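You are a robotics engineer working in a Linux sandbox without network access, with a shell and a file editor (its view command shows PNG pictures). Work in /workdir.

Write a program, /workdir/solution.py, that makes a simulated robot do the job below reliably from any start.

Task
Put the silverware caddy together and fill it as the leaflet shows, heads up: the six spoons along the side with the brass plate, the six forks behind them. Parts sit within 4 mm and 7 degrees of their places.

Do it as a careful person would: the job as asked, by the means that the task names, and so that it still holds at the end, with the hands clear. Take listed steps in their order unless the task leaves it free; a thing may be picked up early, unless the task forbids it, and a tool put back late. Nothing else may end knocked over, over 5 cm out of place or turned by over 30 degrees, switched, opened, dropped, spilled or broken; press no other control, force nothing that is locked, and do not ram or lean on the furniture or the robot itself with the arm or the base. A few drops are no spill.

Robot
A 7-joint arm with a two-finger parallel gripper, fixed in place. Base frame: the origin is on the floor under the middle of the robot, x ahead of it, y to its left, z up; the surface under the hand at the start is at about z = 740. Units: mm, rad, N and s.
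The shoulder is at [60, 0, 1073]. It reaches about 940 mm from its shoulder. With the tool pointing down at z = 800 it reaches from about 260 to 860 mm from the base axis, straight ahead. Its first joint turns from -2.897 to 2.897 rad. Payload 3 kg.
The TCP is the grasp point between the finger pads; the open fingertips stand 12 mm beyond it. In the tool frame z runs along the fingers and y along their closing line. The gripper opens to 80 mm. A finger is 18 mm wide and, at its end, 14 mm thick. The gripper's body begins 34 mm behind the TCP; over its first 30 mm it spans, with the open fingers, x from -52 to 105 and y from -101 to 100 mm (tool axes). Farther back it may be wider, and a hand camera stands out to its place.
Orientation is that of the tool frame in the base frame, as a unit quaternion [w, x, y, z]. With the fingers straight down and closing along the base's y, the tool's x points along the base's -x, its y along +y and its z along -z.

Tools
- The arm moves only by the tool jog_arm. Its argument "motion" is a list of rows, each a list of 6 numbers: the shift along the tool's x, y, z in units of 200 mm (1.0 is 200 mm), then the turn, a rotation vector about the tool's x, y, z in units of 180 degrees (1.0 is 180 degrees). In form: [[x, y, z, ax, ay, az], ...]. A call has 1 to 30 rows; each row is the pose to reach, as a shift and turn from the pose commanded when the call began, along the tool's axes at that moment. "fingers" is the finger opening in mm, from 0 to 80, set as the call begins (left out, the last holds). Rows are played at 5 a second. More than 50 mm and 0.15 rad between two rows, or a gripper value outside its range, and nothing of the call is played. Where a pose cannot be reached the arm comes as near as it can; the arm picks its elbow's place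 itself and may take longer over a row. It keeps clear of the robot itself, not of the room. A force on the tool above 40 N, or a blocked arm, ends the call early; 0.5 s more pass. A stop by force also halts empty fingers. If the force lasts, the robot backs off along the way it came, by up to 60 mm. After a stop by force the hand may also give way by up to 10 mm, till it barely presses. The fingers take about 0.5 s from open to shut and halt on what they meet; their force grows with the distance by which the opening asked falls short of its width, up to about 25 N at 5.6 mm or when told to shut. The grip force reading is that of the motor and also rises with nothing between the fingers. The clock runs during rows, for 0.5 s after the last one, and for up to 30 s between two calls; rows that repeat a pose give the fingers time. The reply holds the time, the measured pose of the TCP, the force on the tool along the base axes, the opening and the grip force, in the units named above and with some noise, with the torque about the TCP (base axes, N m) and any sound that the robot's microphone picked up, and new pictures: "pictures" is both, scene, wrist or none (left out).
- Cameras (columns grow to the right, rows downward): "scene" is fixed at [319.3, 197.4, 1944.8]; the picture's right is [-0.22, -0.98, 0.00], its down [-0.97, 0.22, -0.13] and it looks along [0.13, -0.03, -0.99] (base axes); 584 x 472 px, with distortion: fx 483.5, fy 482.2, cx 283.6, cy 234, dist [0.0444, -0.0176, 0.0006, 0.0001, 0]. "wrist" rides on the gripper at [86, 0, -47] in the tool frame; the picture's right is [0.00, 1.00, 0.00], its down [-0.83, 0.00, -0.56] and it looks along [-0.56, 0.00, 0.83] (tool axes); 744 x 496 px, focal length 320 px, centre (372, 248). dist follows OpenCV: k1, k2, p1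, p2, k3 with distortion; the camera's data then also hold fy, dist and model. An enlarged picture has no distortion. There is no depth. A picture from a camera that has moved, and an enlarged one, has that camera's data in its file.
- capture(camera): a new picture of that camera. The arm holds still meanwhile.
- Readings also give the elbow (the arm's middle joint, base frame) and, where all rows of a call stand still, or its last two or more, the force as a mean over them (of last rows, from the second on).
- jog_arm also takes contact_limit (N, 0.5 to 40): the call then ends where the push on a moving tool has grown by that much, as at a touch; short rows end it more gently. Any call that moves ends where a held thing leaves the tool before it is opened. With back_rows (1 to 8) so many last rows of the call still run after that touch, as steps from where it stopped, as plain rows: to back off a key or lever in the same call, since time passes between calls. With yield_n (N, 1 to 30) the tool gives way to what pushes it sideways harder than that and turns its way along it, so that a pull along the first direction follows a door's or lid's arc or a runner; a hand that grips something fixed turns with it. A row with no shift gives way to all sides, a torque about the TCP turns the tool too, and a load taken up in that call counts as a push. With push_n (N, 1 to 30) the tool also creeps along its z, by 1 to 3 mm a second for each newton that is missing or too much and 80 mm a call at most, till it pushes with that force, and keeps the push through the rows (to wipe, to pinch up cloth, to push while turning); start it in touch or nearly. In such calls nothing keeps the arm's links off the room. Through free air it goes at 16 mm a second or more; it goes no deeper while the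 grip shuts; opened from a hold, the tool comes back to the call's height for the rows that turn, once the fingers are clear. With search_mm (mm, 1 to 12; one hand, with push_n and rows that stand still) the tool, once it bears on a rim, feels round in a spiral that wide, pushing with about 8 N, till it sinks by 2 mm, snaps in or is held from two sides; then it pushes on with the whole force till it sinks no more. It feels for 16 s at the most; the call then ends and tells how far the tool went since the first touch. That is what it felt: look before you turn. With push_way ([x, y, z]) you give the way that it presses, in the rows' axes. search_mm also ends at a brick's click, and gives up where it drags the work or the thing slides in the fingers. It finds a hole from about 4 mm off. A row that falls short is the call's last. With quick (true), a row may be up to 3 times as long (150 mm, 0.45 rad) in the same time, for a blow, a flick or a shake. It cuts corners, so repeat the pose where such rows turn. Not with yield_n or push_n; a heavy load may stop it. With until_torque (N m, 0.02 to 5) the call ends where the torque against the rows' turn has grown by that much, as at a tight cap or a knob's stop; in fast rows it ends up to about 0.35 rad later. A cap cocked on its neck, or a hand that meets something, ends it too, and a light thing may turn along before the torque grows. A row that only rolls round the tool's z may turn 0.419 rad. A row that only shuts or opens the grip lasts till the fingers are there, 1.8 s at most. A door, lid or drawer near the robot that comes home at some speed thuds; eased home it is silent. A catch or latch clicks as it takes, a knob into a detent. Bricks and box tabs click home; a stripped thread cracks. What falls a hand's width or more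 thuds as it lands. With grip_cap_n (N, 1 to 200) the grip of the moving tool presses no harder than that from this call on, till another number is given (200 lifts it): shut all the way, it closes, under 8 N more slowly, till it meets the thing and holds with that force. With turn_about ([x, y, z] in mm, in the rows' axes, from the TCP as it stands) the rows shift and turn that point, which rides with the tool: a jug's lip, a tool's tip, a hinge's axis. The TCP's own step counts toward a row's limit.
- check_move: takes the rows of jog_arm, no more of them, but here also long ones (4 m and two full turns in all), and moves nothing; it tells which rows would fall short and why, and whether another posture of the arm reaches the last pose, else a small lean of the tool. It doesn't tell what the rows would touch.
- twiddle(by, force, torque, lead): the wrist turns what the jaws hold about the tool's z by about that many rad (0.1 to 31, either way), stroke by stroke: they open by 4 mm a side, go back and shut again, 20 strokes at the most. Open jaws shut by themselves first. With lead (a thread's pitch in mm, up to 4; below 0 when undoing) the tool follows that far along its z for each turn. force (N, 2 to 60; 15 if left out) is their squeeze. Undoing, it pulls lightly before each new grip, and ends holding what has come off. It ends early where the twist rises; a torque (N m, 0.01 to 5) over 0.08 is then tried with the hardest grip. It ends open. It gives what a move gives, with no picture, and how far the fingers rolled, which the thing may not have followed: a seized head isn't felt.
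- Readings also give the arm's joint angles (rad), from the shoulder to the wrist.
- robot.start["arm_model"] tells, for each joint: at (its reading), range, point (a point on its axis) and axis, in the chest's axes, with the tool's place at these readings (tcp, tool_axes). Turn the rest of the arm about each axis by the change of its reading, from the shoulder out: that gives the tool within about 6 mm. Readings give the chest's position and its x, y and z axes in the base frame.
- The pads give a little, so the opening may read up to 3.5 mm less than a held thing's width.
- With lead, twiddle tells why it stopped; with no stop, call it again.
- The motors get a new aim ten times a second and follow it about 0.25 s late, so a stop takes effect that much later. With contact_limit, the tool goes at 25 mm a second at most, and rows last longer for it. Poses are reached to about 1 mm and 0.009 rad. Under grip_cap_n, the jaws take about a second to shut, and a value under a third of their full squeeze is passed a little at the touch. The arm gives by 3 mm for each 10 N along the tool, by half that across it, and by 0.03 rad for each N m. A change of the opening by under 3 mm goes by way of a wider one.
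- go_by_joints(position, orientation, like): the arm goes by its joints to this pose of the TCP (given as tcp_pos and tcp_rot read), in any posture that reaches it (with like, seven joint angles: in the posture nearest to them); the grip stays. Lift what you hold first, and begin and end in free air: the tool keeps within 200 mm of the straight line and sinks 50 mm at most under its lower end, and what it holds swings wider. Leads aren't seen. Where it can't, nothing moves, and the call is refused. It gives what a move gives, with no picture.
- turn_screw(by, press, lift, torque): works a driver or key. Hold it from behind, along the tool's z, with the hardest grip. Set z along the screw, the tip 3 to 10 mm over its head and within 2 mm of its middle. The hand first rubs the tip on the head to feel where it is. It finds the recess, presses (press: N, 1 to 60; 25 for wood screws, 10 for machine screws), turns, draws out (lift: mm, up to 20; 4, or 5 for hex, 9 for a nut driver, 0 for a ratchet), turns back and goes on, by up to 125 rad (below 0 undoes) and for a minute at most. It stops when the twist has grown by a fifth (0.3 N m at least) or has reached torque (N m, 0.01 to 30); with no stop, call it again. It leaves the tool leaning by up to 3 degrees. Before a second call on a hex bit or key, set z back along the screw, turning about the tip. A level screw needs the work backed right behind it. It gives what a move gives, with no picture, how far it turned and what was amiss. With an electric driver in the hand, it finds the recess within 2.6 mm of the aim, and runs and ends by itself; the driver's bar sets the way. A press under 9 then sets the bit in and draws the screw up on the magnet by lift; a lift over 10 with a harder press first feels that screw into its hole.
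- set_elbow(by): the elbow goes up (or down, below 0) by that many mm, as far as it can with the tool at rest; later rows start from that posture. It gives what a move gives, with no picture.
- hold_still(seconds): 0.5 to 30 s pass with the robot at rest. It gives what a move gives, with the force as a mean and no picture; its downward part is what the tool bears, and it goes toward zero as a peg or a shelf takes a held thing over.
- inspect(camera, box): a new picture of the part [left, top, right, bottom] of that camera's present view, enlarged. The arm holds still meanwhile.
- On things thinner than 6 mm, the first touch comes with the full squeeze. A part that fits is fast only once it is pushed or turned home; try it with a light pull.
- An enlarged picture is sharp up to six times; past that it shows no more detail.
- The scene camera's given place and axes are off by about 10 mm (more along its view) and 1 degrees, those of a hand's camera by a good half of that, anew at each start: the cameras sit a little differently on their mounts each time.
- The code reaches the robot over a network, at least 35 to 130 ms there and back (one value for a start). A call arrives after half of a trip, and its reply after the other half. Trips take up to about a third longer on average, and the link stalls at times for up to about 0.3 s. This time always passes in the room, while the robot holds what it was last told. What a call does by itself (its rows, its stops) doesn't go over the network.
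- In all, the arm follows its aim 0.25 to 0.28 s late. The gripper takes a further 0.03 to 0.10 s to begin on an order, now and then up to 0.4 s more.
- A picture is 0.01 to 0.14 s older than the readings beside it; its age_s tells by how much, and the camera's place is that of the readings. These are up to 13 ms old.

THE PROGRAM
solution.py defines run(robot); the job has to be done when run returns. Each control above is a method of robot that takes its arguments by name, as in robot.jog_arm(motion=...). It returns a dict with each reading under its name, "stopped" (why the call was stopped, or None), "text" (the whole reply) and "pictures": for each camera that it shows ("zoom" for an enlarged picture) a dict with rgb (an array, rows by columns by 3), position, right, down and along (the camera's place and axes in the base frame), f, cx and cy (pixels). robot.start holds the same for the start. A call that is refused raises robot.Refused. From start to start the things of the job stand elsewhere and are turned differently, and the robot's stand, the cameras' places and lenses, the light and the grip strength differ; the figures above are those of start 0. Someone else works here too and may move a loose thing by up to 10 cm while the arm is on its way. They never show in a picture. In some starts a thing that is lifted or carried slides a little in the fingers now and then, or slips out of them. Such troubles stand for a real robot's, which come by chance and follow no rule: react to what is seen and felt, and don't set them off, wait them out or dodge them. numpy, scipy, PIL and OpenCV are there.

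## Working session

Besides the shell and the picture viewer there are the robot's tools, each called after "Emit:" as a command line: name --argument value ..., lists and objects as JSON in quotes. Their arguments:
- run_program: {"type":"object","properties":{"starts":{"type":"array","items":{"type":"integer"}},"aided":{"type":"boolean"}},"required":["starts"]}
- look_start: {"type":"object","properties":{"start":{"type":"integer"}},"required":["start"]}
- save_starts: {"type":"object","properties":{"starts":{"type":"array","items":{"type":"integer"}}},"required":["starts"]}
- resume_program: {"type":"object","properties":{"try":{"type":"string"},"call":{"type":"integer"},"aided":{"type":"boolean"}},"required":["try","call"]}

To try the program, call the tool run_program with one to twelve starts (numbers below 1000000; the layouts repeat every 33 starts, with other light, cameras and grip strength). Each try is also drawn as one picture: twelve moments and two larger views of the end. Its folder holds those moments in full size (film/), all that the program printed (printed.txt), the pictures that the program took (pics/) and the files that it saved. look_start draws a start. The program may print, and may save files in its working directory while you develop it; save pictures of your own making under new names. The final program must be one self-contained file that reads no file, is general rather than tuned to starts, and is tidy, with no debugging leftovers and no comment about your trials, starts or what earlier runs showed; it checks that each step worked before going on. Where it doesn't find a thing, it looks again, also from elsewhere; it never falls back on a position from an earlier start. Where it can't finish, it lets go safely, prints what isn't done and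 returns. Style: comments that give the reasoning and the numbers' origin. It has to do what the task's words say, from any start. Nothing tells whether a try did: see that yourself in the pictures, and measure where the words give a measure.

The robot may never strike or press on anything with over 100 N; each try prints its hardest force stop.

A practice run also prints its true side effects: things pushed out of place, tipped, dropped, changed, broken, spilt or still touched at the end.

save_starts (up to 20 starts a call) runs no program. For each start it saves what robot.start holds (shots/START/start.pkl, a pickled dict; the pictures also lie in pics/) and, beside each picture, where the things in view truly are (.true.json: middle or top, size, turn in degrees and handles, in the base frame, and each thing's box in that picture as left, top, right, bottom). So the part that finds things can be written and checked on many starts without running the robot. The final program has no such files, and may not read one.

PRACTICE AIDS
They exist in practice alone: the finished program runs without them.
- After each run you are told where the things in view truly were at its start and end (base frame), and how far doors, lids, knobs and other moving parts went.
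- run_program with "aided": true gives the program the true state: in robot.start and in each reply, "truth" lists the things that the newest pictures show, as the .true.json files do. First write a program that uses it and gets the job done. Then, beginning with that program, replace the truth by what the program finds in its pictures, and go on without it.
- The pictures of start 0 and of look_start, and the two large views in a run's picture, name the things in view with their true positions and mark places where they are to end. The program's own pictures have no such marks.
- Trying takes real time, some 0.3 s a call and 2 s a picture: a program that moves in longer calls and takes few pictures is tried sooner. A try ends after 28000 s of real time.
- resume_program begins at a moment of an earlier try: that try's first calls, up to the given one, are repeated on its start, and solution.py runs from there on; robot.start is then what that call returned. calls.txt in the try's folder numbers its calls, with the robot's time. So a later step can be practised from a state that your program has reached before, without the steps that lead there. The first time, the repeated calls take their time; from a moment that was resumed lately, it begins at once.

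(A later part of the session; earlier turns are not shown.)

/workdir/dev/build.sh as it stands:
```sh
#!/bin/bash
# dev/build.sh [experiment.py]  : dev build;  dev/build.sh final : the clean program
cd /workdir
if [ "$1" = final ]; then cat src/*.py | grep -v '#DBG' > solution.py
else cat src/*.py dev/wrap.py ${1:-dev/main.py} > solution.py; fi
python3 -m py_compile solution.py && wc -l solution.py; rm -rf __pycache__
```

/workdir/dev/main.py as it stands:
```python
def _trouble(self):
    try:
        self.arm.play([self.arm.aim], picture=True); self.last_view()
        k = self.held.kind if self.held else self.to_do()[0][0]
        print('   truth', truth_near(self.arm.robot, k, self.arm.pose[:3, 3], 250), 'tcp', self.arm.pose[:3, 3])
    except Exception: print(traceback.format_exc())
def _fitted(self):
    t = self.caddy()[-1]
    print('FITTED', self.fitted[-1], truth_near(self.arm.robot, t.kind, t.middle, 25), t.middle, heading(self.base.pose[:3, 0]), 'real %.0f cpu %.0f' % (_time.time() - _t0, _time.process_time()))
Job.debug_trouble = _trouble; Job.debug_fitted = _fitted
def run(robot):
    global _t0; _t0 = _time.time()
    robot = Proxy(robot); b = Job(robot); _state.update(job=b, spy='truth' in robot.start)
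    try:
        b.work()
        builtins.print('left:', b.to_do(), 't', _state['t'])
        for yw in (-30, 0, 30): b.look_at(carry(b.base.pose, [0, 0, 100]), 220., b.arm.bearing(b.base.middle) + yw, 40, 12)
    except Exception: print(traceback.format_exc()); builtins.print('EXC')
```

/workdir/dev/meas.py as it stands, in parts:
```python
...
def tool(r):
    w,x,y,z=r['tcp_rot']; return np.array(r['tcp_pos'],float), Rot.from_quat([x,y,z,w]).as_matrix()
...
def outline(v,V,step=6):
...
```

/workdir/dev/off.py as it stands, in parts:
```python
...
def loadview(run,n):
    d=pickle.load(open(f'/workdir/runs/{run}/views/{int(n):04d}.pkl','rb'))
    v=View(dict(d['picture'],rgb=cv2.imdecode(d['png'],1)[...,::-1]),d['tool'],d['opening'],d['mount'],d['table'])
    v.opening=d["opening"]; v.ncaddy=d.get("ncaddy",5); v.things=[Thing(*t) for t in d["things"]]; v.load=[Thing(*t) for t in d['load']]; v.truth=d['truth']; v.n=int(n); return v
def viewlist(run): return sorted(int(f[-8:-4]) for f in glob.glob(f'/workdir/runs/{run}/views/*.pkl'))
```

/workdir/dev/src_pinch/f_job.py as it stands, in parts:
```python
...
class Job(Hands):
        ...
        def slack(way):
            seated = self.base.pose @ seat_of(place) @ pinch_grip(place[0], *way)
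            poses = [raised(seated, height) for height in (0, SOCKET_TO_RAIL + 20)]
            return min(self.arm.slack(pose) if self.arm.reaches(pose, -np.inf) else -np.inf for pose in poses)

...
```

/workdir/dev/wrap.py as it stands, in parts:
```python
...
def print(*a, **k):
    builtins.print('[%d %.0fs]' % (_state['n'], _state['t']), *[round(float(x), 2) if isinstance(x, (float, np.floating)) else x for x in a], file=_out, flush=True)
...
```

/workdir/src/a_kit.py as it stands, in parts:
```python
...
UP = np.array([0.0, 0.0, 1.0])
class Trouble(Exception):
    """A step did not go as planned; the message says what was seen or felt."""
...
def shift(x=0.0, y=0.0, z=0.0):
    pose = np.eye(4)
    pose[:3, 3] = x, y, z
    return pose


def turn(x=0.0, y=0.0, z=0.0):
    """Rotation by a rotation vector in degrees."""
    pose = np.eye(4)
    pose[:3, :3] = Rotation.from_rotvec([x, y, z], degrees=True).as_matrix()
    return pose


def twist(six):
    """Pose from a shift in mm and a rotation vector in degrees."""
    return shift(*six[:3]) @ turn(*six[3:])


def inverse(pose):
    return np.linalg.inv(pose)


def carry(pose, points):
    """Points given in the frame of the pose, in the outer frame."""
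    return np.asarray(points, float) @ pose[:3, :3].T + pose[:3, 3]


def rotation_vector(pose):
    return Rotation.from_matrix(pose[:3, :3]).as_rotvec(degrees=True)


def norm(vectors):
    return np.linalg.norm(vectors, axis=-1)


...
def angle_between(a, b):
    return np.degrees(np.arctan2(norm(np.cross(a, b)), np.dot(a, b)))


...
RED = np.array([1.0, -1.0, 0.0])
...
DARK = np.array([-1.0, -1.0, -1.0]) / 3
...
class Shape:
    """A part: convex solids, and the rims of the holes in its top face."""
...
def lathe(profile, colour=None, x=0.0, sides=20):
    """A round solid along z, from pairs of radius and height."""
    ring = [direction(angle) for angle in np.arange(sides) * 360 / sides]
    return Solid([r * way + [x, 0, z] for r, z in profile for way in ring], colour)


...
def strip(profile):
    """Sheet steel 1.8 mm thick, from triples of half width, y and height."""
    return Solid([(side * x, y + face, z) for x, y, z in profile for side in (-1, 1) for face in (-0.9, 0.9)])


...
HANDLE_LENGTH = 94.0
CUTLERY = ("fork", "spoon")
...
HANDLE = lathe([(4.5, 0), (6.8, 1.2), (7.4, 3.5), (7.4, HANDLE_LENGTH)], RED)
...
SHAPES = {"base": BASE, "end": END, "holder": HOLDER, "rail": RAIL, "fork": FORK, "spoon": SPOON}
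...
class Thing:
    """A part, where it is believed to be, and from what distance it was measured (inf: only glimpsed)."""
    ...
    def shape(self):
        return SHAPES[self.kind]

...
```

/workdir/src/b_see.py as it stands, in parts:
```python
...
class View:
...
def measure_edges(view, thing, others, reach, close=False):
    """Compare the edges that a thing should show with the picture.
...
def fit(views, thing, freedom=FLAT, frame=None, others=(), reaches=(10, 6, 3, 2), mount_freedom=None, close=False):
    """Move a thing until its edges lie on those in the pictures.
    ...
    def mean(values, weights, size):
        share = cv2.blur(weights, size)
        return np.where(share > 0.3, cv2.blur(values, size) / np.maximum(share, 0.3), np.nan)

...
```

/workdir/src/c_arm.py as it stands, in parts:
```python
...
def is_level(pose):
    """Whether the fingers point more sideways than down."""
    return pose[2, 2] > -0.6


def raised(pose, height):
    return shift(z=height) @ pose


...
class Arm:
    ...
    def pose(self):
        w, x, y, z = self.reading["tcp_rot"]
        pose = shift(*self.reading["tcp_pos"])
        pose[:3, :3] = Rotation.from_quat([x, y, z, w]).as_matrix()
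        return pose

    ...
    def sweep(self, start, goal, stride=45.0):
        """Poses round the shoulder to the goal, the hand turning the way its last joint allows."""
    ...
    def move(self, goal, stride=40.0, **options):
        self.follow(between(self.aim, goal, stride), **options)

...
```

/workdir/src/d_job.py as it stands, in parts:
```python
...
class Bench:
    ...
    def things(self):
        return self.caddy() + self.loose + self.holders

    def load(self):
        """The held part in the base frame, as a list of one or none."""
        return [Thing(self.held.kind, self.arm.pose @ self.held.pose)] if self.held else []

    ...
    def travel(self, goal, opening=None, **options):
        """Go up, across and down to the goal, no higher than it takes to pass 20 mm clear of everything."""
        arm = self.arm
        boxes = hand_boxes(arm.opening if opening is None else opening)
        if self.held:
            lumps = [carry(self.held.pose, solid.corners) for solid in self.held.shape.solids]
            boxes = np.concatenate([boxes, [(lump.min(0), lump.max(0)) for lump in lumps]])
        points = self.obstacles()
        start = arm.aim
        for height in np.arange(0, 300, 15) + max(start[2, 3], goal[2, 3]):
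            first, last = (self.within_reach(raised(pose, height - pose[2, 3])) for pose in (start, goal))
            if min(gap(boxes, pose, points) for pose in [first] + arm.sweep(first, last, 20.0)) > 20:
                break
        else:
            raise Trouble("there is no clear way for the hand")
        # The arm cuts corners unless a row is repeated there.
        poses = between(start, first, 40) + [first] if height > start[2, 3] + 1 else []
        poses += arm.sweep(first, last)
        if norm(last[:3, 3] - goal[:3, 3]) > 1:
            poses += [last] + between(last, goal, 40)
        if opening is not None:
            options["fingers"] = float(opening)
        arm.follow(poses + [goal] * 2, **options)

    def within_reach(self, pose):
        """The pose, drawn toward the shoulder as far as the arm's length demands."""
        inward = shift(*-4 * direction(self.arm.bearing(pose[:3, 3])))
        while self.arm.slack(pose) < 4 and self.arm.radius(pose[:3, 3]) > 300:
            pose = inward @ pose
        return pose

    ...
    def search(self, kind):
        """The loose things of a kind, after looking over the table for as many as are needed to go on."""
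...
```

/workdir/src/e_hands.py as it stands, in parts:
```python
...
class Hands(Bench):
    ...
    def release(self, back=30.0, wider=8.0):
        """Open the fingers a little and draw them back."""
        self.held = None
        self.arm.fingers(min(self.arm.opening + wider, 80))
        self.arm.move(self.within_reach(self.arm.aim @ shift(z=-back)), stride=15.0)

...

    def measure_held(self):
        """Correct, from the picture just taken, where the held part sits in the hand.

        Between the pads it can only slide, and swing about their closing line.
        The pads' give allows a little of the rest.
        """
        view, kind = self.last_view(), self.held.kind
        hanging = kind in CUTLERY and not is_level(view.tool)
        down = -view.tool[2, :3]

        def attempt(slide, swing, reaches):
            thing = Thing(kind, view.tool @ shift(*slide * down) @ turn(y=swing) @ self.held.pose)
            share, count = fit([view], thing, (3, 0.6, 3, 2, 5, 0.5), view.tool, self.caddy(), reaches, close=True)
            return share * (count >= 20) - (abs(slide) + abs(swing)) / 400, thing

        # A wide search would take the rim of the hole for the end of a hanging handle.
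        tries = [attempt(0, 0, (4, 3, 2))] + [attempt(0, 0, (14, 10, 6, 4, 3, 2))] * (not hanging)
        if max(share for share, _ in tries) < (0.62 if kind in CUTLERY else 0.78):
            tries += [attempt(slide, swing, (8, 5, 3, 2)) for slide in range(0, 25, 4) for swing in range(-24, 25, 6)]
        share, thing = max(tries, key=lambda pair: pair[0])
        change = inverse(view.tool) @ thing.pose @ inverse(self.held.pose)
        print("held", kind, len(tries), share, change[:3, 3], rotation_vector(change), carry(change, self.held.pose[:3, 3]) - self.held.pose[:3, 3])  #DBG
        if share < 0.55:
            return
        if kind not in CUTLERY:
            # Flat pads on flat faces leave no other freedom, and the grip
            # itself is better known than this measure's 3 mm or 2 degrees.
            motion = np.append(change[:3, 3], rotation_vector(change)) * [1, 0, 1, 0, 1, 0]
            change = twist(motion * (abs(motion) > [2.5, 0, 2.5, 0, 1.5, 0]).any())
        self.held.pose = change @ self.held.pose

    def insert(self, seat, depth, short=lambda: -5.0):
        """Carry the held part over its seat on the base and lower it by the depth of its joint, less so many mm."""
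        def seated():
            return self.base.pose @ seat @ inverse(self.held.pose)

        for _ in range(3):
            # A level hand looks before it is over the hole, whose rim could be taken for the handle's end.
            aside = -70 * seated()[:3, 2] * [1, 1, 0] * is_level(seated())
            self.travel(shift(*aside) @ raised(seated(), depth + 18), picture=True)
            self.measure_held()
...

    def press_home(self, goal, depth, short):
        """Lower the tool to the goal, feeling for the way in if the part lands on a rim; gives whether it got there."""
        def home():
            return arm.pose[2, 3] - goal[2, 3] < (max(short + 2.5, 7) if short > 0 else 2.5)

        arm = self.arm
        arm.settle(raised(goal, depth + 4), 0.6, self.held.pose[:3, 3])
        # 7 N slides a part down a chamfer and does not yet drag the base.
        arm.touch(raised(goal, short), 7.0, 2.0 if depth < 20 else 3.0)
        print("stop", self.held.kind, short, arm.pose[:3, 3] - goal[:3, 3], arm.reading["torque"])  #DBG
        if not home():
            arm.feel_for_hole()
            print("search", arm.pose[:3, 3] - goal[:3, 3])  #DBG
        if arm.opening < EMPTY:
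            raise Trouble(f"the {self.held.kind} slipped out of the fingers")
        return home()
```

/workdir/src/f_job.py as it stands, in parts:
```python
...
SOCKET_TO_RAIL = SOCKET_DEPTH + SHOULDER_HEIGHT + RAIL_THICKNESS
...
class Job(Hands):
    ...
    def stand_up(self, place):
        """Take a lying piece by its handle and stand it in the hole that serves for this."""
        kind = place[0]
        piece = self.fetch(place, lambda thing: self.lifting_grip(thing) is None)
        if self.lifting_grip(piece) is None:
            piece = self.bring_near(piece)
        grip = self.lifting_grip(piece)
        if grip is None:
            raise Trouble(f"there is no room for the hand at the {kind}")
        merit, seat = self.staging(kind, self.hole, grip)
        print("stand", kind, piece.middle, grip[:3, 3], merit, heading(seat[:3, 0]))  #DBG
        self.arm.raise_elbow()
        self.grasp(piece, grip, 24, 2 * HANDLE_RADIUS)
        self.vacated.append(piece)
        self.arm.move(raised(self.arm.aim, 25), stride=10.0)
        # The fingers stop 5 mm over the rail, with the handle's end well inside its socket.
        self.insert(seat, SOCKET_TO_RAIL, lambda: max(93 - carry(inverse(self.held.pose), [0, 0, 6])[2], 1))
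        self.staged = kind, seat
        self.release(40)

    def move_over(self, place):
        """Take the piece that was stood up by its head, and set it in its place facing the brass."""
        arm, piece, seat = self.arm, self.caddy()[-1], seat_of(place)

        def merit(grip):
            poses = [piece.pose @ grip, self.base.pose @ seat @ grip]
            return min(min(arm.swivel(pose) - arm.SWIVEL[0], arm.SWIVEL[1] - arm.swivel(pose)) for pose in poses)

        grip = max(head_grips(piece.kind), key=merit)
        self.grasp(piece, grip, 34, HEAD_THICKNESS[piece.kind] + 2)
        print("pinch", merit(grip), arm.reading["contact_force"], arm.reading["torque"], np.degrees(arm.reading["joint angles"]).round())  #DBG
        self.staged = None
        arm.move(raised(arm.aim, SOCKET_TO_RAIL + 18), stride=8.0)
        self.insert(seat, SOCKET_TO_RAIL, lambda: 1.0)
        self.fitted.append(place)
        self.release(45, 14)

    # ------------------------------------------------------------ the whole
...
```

```bash
cd /workdir; cat > dev/t19.py <<'E'
exec(open('/workdir/dev/off.py').read())
FER=[(7.5, HANDLE_LENGTH), (7.5, 101.3), (6.1, 105.1), (3.9, 107.8)]
HC=lathe([(4.5, 0), (6.8, 1.2), (7.4, 3.5), (7.4, HANDLE_LENGTH)], np.array([RED,DARK/2]))
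SHAPES['A']=Shape([HANDLE,lathe(FER,np.array([-RED,DARK,-DARK]))])
SHAPES['C']=Shape([HC,lathe(FER,np.array([-RED,DARK,-DARK]))])
def tr(v,k,p):
    t=v.truth or []; t=t['things'] if isinstance(t,dict) else t
    L=[(np.array(x['centre']),x['tilt']) for x in t if k in x['name'] and norm(np.array(x['centre'])-p)<25]
    return L[0] if L else (None,None)
def score(v,t,others,close):
    _,rate,off,found=measure_edges(v,t,others,2.5,close); hits=found&(abs(off)<1.5); w=1-(rate@v.tool[:3,1]/norm(rate))**2
    return (hits.mean()+hits@w/w.sum())/2
R={}
for run in sys.argv[1:]:
  for n in viewlist(run):
    v=loadview(run,n)
    if not v.load or v.load[0].kind not in CUTLERY or is_level(v.tool) or v.load[0].pose[2,2]<.5: continue
    L=v.load[0]; c,tilt=tr(v,L.kind,L.middle)
    if c is None: continue
    o=[]
    for name,kind,close,re in (('A','A',False,(6,4,3,2)),('A10','A',False,(10,6,4,3,2)),('full',L.kind,True,(4,3,2))):
        res=[]
        for sl in (0,3,6,9,12,15):
          for sw in (0,):
            t=Thing(kind,v.tool@shift(z=sl)@turn(y=sw)@inverse(v.tool)@L.pose); ot=v.things[:v.ncaddy]; sh,cn=fit([v],t,(.7,.5,4,2,3,0),v.tool,ot,reaches=re,close=close); sh=score(v,t,ot,close)
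            res.append((sh-norm((t.pose-L.pose)[:3,3])/200,sh,cn,t))
        _,sh,cn,t=max(res,key=lambda r:r[0]); t.kind=L.kind
        e=v.tool[:3,:3].T@(t.middle-c); end=v.tool[:3,:3].T@(t.pose-L.pose)[:3,3]
        R.setdefault(name,[]).append([sh,*e]); o.append('%.2f/%3d e %4.1f %4.1f %4.1f end %4.1f %4.1f %4.1f'%(sh,cn,*e,*end))
    if max(abs(np.array(R[k][-1][1:])).max() for k in R)>2.5: print(run[9:],n,L.kind[0],' | '.join(o))
for k,r in R.items(): r=np.array(r); print(k,r.mean(0),r.std(0),r[:,0].min(),abs(r[:,1:]).max(0))
E
python3 dev/t19.py 022_start{0,3,6,11}
```

```text
0 180 f 0.77/ 90 e -1.9 -0.3  4.8 end -3.7  0.9  3.6 | 0.77/ 91 e -1.1 -0.5  3.2 end -2.2  0.8  2.0 | 0.71/117 e  1.0 -1.1  0.5 end  2.6 -0.0 -0.6
0 218 f 0.84/ 90 e -0.0 -0.1  1.4 end -2.3  0.1  0.6 | 0.85/ 90 e -0.3 -0.0  1.8 end -2.9  0.0  1.0 | 0.73/120 e  2.8 -0.4 -1.9 end  4.2 -1.4 -2.5
3 91 f 0.77/110 e -1.1  0.4  2.5 end  0.6  0.9  1.0 | 0.77/110 e -1.1  0.4  2.5 end  0.6  0.9  1.0 | 0.72/138 e -0.9  0.1  2.6 end  0.8  1.0  1.0
3 206 f 0.72/ 82 e -2.2  0.3  3.9 end -1.1  0.4  3.3 | 0.72/ 82 e -3.0  0.3  5.1 end -2.5  0.5  4.4 | 0.70/114 e  0.1 -0.2  1.0 end  4.4 -0.5  0.5
3 414 s 0.70/ 95 e -1.1 -0.4  3.0 end  1.4  3.5  8.5 | 0.68/ 91 e  8.8 -0.3 -11.3 end 23.6  5.2 -6.6 | 0.73/132 e  0.9 -0.8  0.8 end  5.5  3.0  6.3
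6 395 s 0.82/110 e -0.8  0.5  2.5 end  1.1 -2.2  1.1 | 0.80/110 e -0.8  0.5  2.5 end  1.2 -2.2  1.1 | 0.76/133 e -0.6  0.4  2.1 end  1.4 -2.1  0.7
11 271 s 0.70/106 e -1.6  0.6 12.0 end -4.4  2.0 12.1 | 0.65/110 e  0.0  0.9  1.1 end -0.7  2.7  1.2 | 0.73/142 e  0.7  0.9 -0.2 end  0.5  2.3 -0.1
11 342 s 0.81/106 e -1.5  0.8  2.7 end  0.5 -6.0  9.5 | 0.82/106 e -1.3  0.8  2.4 end  0.6 -6.1  9.2 | 0.44/148 e  0.8  3.5  3.0 end  5.4 -0.6 10.0
A [ 0.78 -0.35  0.11  1.71] [0.05 0.73 0.38 1.93] 0.6775034371839094 [ 2.22  0.82 12.04]
A10 [ 0.78 -0.09  0.12  1.12] [0.05 1.58 0.4  2.18] 0.6492634483071553 [ 8.77  0.86 11.33]
full [0.74 0.47 0.09 0.58] [0.08 0.75 0.73 0.89] 0.43814986746712037 [2.8  3.51 3.04]
```

```bash
cd /workdir; python3 - <<'E'
p='src/e_hands.py'; s=open(p).read()
a=s.index('    def measure_held(self):'); b=s.index('    def press_home(')
s=s[:a]+'''    def measure_held(self):
        """Correct, from the picture just taken, where the held part sits in the hand.

        Between the pads it can slide, and swing about their closing line.
        Their give and a head's curve allow a little of the rest.
        """
        view, kind, caddy = self.last_view(), self.held.kind, self.caddy()
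        before = view.tool @ self.held.pose

        def attempt(slide, swing, reaches):
            thing = Thing(kind, shift(z=-slide) @ view.tool @ turn(y=swing) @ self.held.pose)
            fit([view], thing, (2, 0.6, 4, 2, 4, 0.5), view.tool, caddy, reaches, close=True)
            # Edges that run along the pads match whatever the slide, so the others get half the say.
            _, rate, offsets, found = measure_edges(view, thing, caddy, 2.5, close=True)
            hits, telling = found & (abs(offsets) < 1.5), 1 - (rate @ view.tool[:3, 1] / norm(rate)) ** 2
            share = (hits.mean() + hits @ telling / telling.sum()) / 2 if len(hits) > 20 else 0.0
            return share - norm(thing.middle - carry(before, thing.shape.middle)) / 200, thing

        tries = [attempt(0, 0, reaches) for reaches in ((4, 3, 2), (12, 8, 5, 3, 2))]
        for slides, swings in ((range(4, 21, 4), [0]), (range(0, 31, 6), [-30, -21, -12, -5, 5, 12, 21, 30])):
            if max(share for share, _ in tries) < 0.68:
                tries += [attempt(slide, swing, (8, 5, 3, 2)) for slide in slides for swing in swings]
        share, thing = max(tries, key=lambda pair: pair[0])
        change = inverse(view.tool) @ thing.pose @ inverse(self.held.pose)
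        print("held", kind, len(tries), share, change[:3, 3], rotation_vector(change), carry(change, self.held.pose[:3, 3]) - self.held.pose[:3, 3])  #DBG
        if share < 0.5:
            return
        if kind not in CUTLERY:
            # Flat pads on flat faces leave no other freedom, and the grip
            # itself is better known than this measure's 3 mm or 2 degrees.
            motion = np.append(change[:3, 3], rotation_vector(change)) * [1, 0, 1, 0, 1, 0]
            change = twist(motion * (abs(motion) > [2.5, 0, 2.5, 0, 1.5, 0]).any())
        self.held.pose = change @ self.held.pose

    def insert(self, seat, depth, short=lambda: -5.0, aside=(0, 0, 0)):
        """Carry the held part over its seat on the base and lower it by the depth of its joint, less so many mm.

        It is measured on the way, so far aside that no hole's rim is taken for its outline.
        """
        def seated():
            return self.base.pose @ seat @ inverse(self.held.pose)

        for _ in range(3):
            self.travel(shift(*aside) @ raised(seated(), depth + 22), picture=True)
            self.measure_held()
            self.arm.move(raised(seated(), depth + 18), stride=20.0)
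            if self.press_home(seated(), depth, short()):
                return
            self.arm.move(raised(self.arm.aim, seated()[2, 3] + depth + 22 - self.arm.aim[2, 3]), stride=10.0)
        raise Trouble(f"the {self.held.kind} does not go into its seat")

'''+s[b:]
open(p,'w').write(s)
p='src/f_job.py'; s=open(p).read()
s=s.replace('''        self.insert(seat, SOCKET_TO_RAIL, lambda: max(93 - carry(inverse(self.held.pose), [0, 0, 6])[2], 1))
''','''        self.insert(seat, SOCKET_TO_RAIL, lambda: max(93 - carry(inverse(self.held.pose), [0, 0, 6])[2], 1),
                    -70 * (self.base.pose @ seat)[:3, 1])
''')
s=s.replace('''        arm.move(raised(arm.aim, SOCKET_TO_RAIL + 18), stride=8.0)
        self.insert(seat, SOCKET_TO_RAIL, lambda: 1.0)
        self.fitted.append(place)
        self.release(45, 14)
''','''        arm.move(raised(arm.aim, SOCKET_TO_RAIL + 22), stride=8.0)
        self.lower_into(seat)
        self.fitted.append(place)
        self.release(45, 14)

    def lower_into(self, seat):
        """Lower a piece that hangs by its head, measuring it midway between two holes on the row's empty side."""
        self.insert(seat, SOCKET_TO_RAIL, lambda: 1.0, 22 * np.sign(self.hole[1]) * self.base.pose[:3, 0])
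''')
s=s.replace('''            self.insert(seat, SOCKET_TO_RAIL, lambda: 1.0)
            self.staged''','''            self.lower_into(seat)
            self.staged''')
open(p,'w').write(s)
p='src/d_job.py'; s=open(p).read()
s=s.replace('''        poses += arm.sweep(first, last)
''','''        poses += [self.within_reach(pose) for pose in arm.sweep(first, last, 38.0)]
''').replace("while self.arm.slack(pose) < 4 and","while self.arm.slack(pose) < 9 and").replace('inward = shift(*-4 * direction','inward = shift(*-2 * direction')
open(p,'w').write(s)
E
cat > dev/t21.py <<'E'
exec(open('/workdir/dev/off.py').read())
class H(Hands):
    def __init__(s,v): s.v=v; s.held=Thing(v.load[0].kind,inverse(v.tool)@v.load[0].pose)
    def last_view(s): return s.v
    def caddy(s): return s.v.things[:s.v.ncaddy]
def tr(v,k,p):
    t=v.truth or []; t=t['things'] if isinstance(t,dict) else t
    L=[(np.array(x['centre']),x['tilt']) for x in t if k in x['name'] and norm(np.array(x['centre'])-p)<35]
    return min(L,key=lambda e:norm(e[0]-p)) if L else (None,None)
R={}; _p=print
for run in sys.argv[1:]:
  for n in viewlist(run):
    v=loadview(run,n)
    if not v.load: continue
    L=v.load[0]; c,tilt=tr(v,L.kind,L.middle)
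    if c is None: continue
    log=[]; print=lambda *a:log.append(a); h=H(v); t0=time.time(); h.measure_held(); t=Thing(L.kind,v.tool@h.held.pose)
    e=v.tool[:3,:3].T@(t.middle-c); key=L.kind+('L' if is_level(v.tool) else 'V'); R.setdefault(key,[]).append([log[0][3],*e,time.time()-t0])
    if abs(e).max()>2.5 or log[0][2]>2: _p(run,n,key,log[0][2],'%.2f'%log[0][3],'err',e,'end',log[0][6],'tilt',tilt,round(angle_between(t.pose[:3,2],UP),1))
for k,r in R.items(): r=np.array(r); _p(k,len(r),r.mean(0),r.std(0),r[:,0].min(),abs(r[:,1:]).max(0))
E
python3 dev/t21.py 022_start{0,3,6,11}
```

```text
022_start0 130 forkV 7 0.70 err [0.69 0.3  0.85] end [-1.91 -0.66  0.29] tilt 1 1.2
022_start0 155 forkV 7 0.69 err [ 0.81 -0.08  0.59] end [ 3.06 -0.64 -0.38] tilt 1 1.4
022_start0 218 forkV 2 0.71 err [ 2.72 -0.46 -1.79] end [ 4.19 -1.34 -2.45] tilt 1 1.8
022_start3 297 spoonL 55 0.66 err [ 0.62  0.39 -0.78] end [ 0.15  0.44 -0.76] tilt 0 0.5
022_start3 330 spoonL 55 0.68 err [ 1.25  0.39 -0.84] end [-3.85 -0.16 -0.24] tilt 0 0.6
022_start3 362 spoonL 55 0.65 err [ 0.38  0.52 -0.68] end [-0.02  0.43 -0.99] tilt 0 0.8
022_start3 405 spoonV 7 0.69 err [0.04 0.24 0.31] end [-1.33  2.94  8.32] tilt 1 1.2
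022_start3 414 spoonV 7 0.69 err [ 0.28 -0.59  1.06] end [4.72 3.38 6.58] tilt 2 2.1
022_start3 420 spoonV 2 0.71 err [ 1.97 -0.55 -2.52] end [5.88 1.91 0.26] tilt 3 1.7
022_start6 186 forkV 7 0.70 err [ 0.31 -0.44  0.04] end [ 1.12 -1.72 -0.61] tilt 1 1.2
022_start6 217 forkV 7 0.70 err [ 1.13 -0.66 -0.35] end [-0.25 -1.71 -0.69] tilt 1 0.9
022_start6 255 forkV 7 0.77 err [0.31 0.19 1.2 ] end [ 1.08 -1.57  0.2 ] tilt 1 1.1
022_start6 308 spoonV 2 0.75 err [ 4.   -0.48 -2.81] end [10.29 -0.97 -4.88] tilt 1 4.3
022_start6 382 spoonL 55 0.68 err [ 0.87 -0.33 -0.31] end [0.41 0.05 6.4 ] tilt 2 1.4
022_start11 119 forkV 55 0.73 err [-0.39  0.42  1.37] end [-0.07  0.38  1.1 ] tilt 0 0.4
022_start11 209 forkV 55 0.68 err [-0.73 -0.15  1.69] end [-2.35  1.11  1.48] tilt 1 1.1
022_start11 223 spoonL 55 0.67 err [ 0.88 -0.26 -1.2 ] end [ 0.18  0.35 -1.11] tilt 0 0.6
022_start11 255 spoonL 55 0.67 err [ 0.7   0.   -0.78] end [ 0.29 -0.02 -1.71] tilt 0 0.8
022_start11 290 spoonL 55 0.73 err [ 0.67  0.43 -0.32] end [ 0.29  0.02 -0.56] tilt 0 0.1
022_start11 326 spoonL 55 0.66 err [ 1.28  0.49 -0.61] end [0.31 0.42 6.73] tilt 2 1.6
022_start11 342 spoonV 7 0.71 err [ 0.76  0.71 -0.16] end [ 4.77 -7.52  6.49] tilt 2 3.1
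022_start11 359 spoonL 7 0.69 err [ 0.28  0.41 -0.47] end [ 0.02  0.17 -0.8 ] tilt 0 0.4
endV 8 [ 0.94  0.05 -0.01 -0.05  0.11] [0.01 0.31 0.44 0.23 0.01] 0.9213087150537391 [0.59 0.65 0.4  0.13]
railV 8 [ 0.86 -0.3  -0.25 -0.3   0.07] [0.05 0.37 0.27 0.44 0.01] 0.8076701453045593 [0.67 0.7  0.7  0.11]
forkL 23 [ 0.78  0.79  0.34 -0.46  0.24] [0.05 0.39 0.24 0.43 0.06] 0.6913213607120219 [1.34 0.79 1.26 0.49]
forkV 23 [ 0.73  0.79 -0.1   0.18  0.91] [0.05 0.93 0.45 0.96 1.76] 0.6752647818641263 [2.72 1.12 1.79 7.51]
spoonL 15 [ 0.69  0.67  0.23 -0.61  3.73] [0.03 0.33 0.35 0.26 3.19] 0.6478025686123642 [1.28 0.77 1.2  7.38]
spoonV 17 [0.77 0.66 0.19 0.12 0.39] [0.05 1.06 0.42 1.19 0.28] 0.688333386541617 [4.   0.92 2.81 1.01]
```

```bash
cd /workdir; python3 - <<'E'
p='src/e_hands.py'; s=open(p).read()
s=s.replace('''        for slides, swings in ((range(4, 21, 4), [0]), (range(0, 31, 6), [-30, -21, -12, -5, 5, 12, 21, 30])):
            if max(share for share, _ in tries) < 0.68:
''','''        # A part in its expected place scores 0.65 to 0.95; below that the search is widened.
        for enough, slides, swings in ((0.7, range(4, 21, 4), [0]),
                                       (0.6, range(0, 31, 6), [-30, -21, -12, -5, 5, 12, 21, 30])):
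            if max(share for share, _ in tries) < enough:
''')
open(p,'w').write(s)
E
dev/build.sh
cat > dev/rep.sh <<'E'
#!/bin/bash
# dev/rep.sh 023 : troubles and slides of a batch
cd /workdir
for d in $(ls -d runs/$1_start* | sort -t t -k3 -n); do echo "== $d $(grep -c FITTED $d/out.txt) fitted, $(grep -c search $d/out.txt) searches, $(grep FITTED $d/out.txt | tail -1 | grep -o 'real.*')"
grep -A1 "Trouble\|Traceback" $d/out.txt | grep -v '^--' | cut -c1-${2:-200} | head -${3:-12}
grep held $d/out.txt | python3 -c "
import sys,re
for l in sys.stdin:
    m=re.search(r'held (\w+) (\d+) (\S+) .*\[(.*?)\]$',l.strip()); v=[float(x) for x in m[4].split()]
    if max(map(abs,v))>4.5 or float(m[3])<0.6: print('    ',l.strip()[:130])
" | head -8
done
E
chmod +x dev/rep.sh
```

```text
1638 solution.py
```

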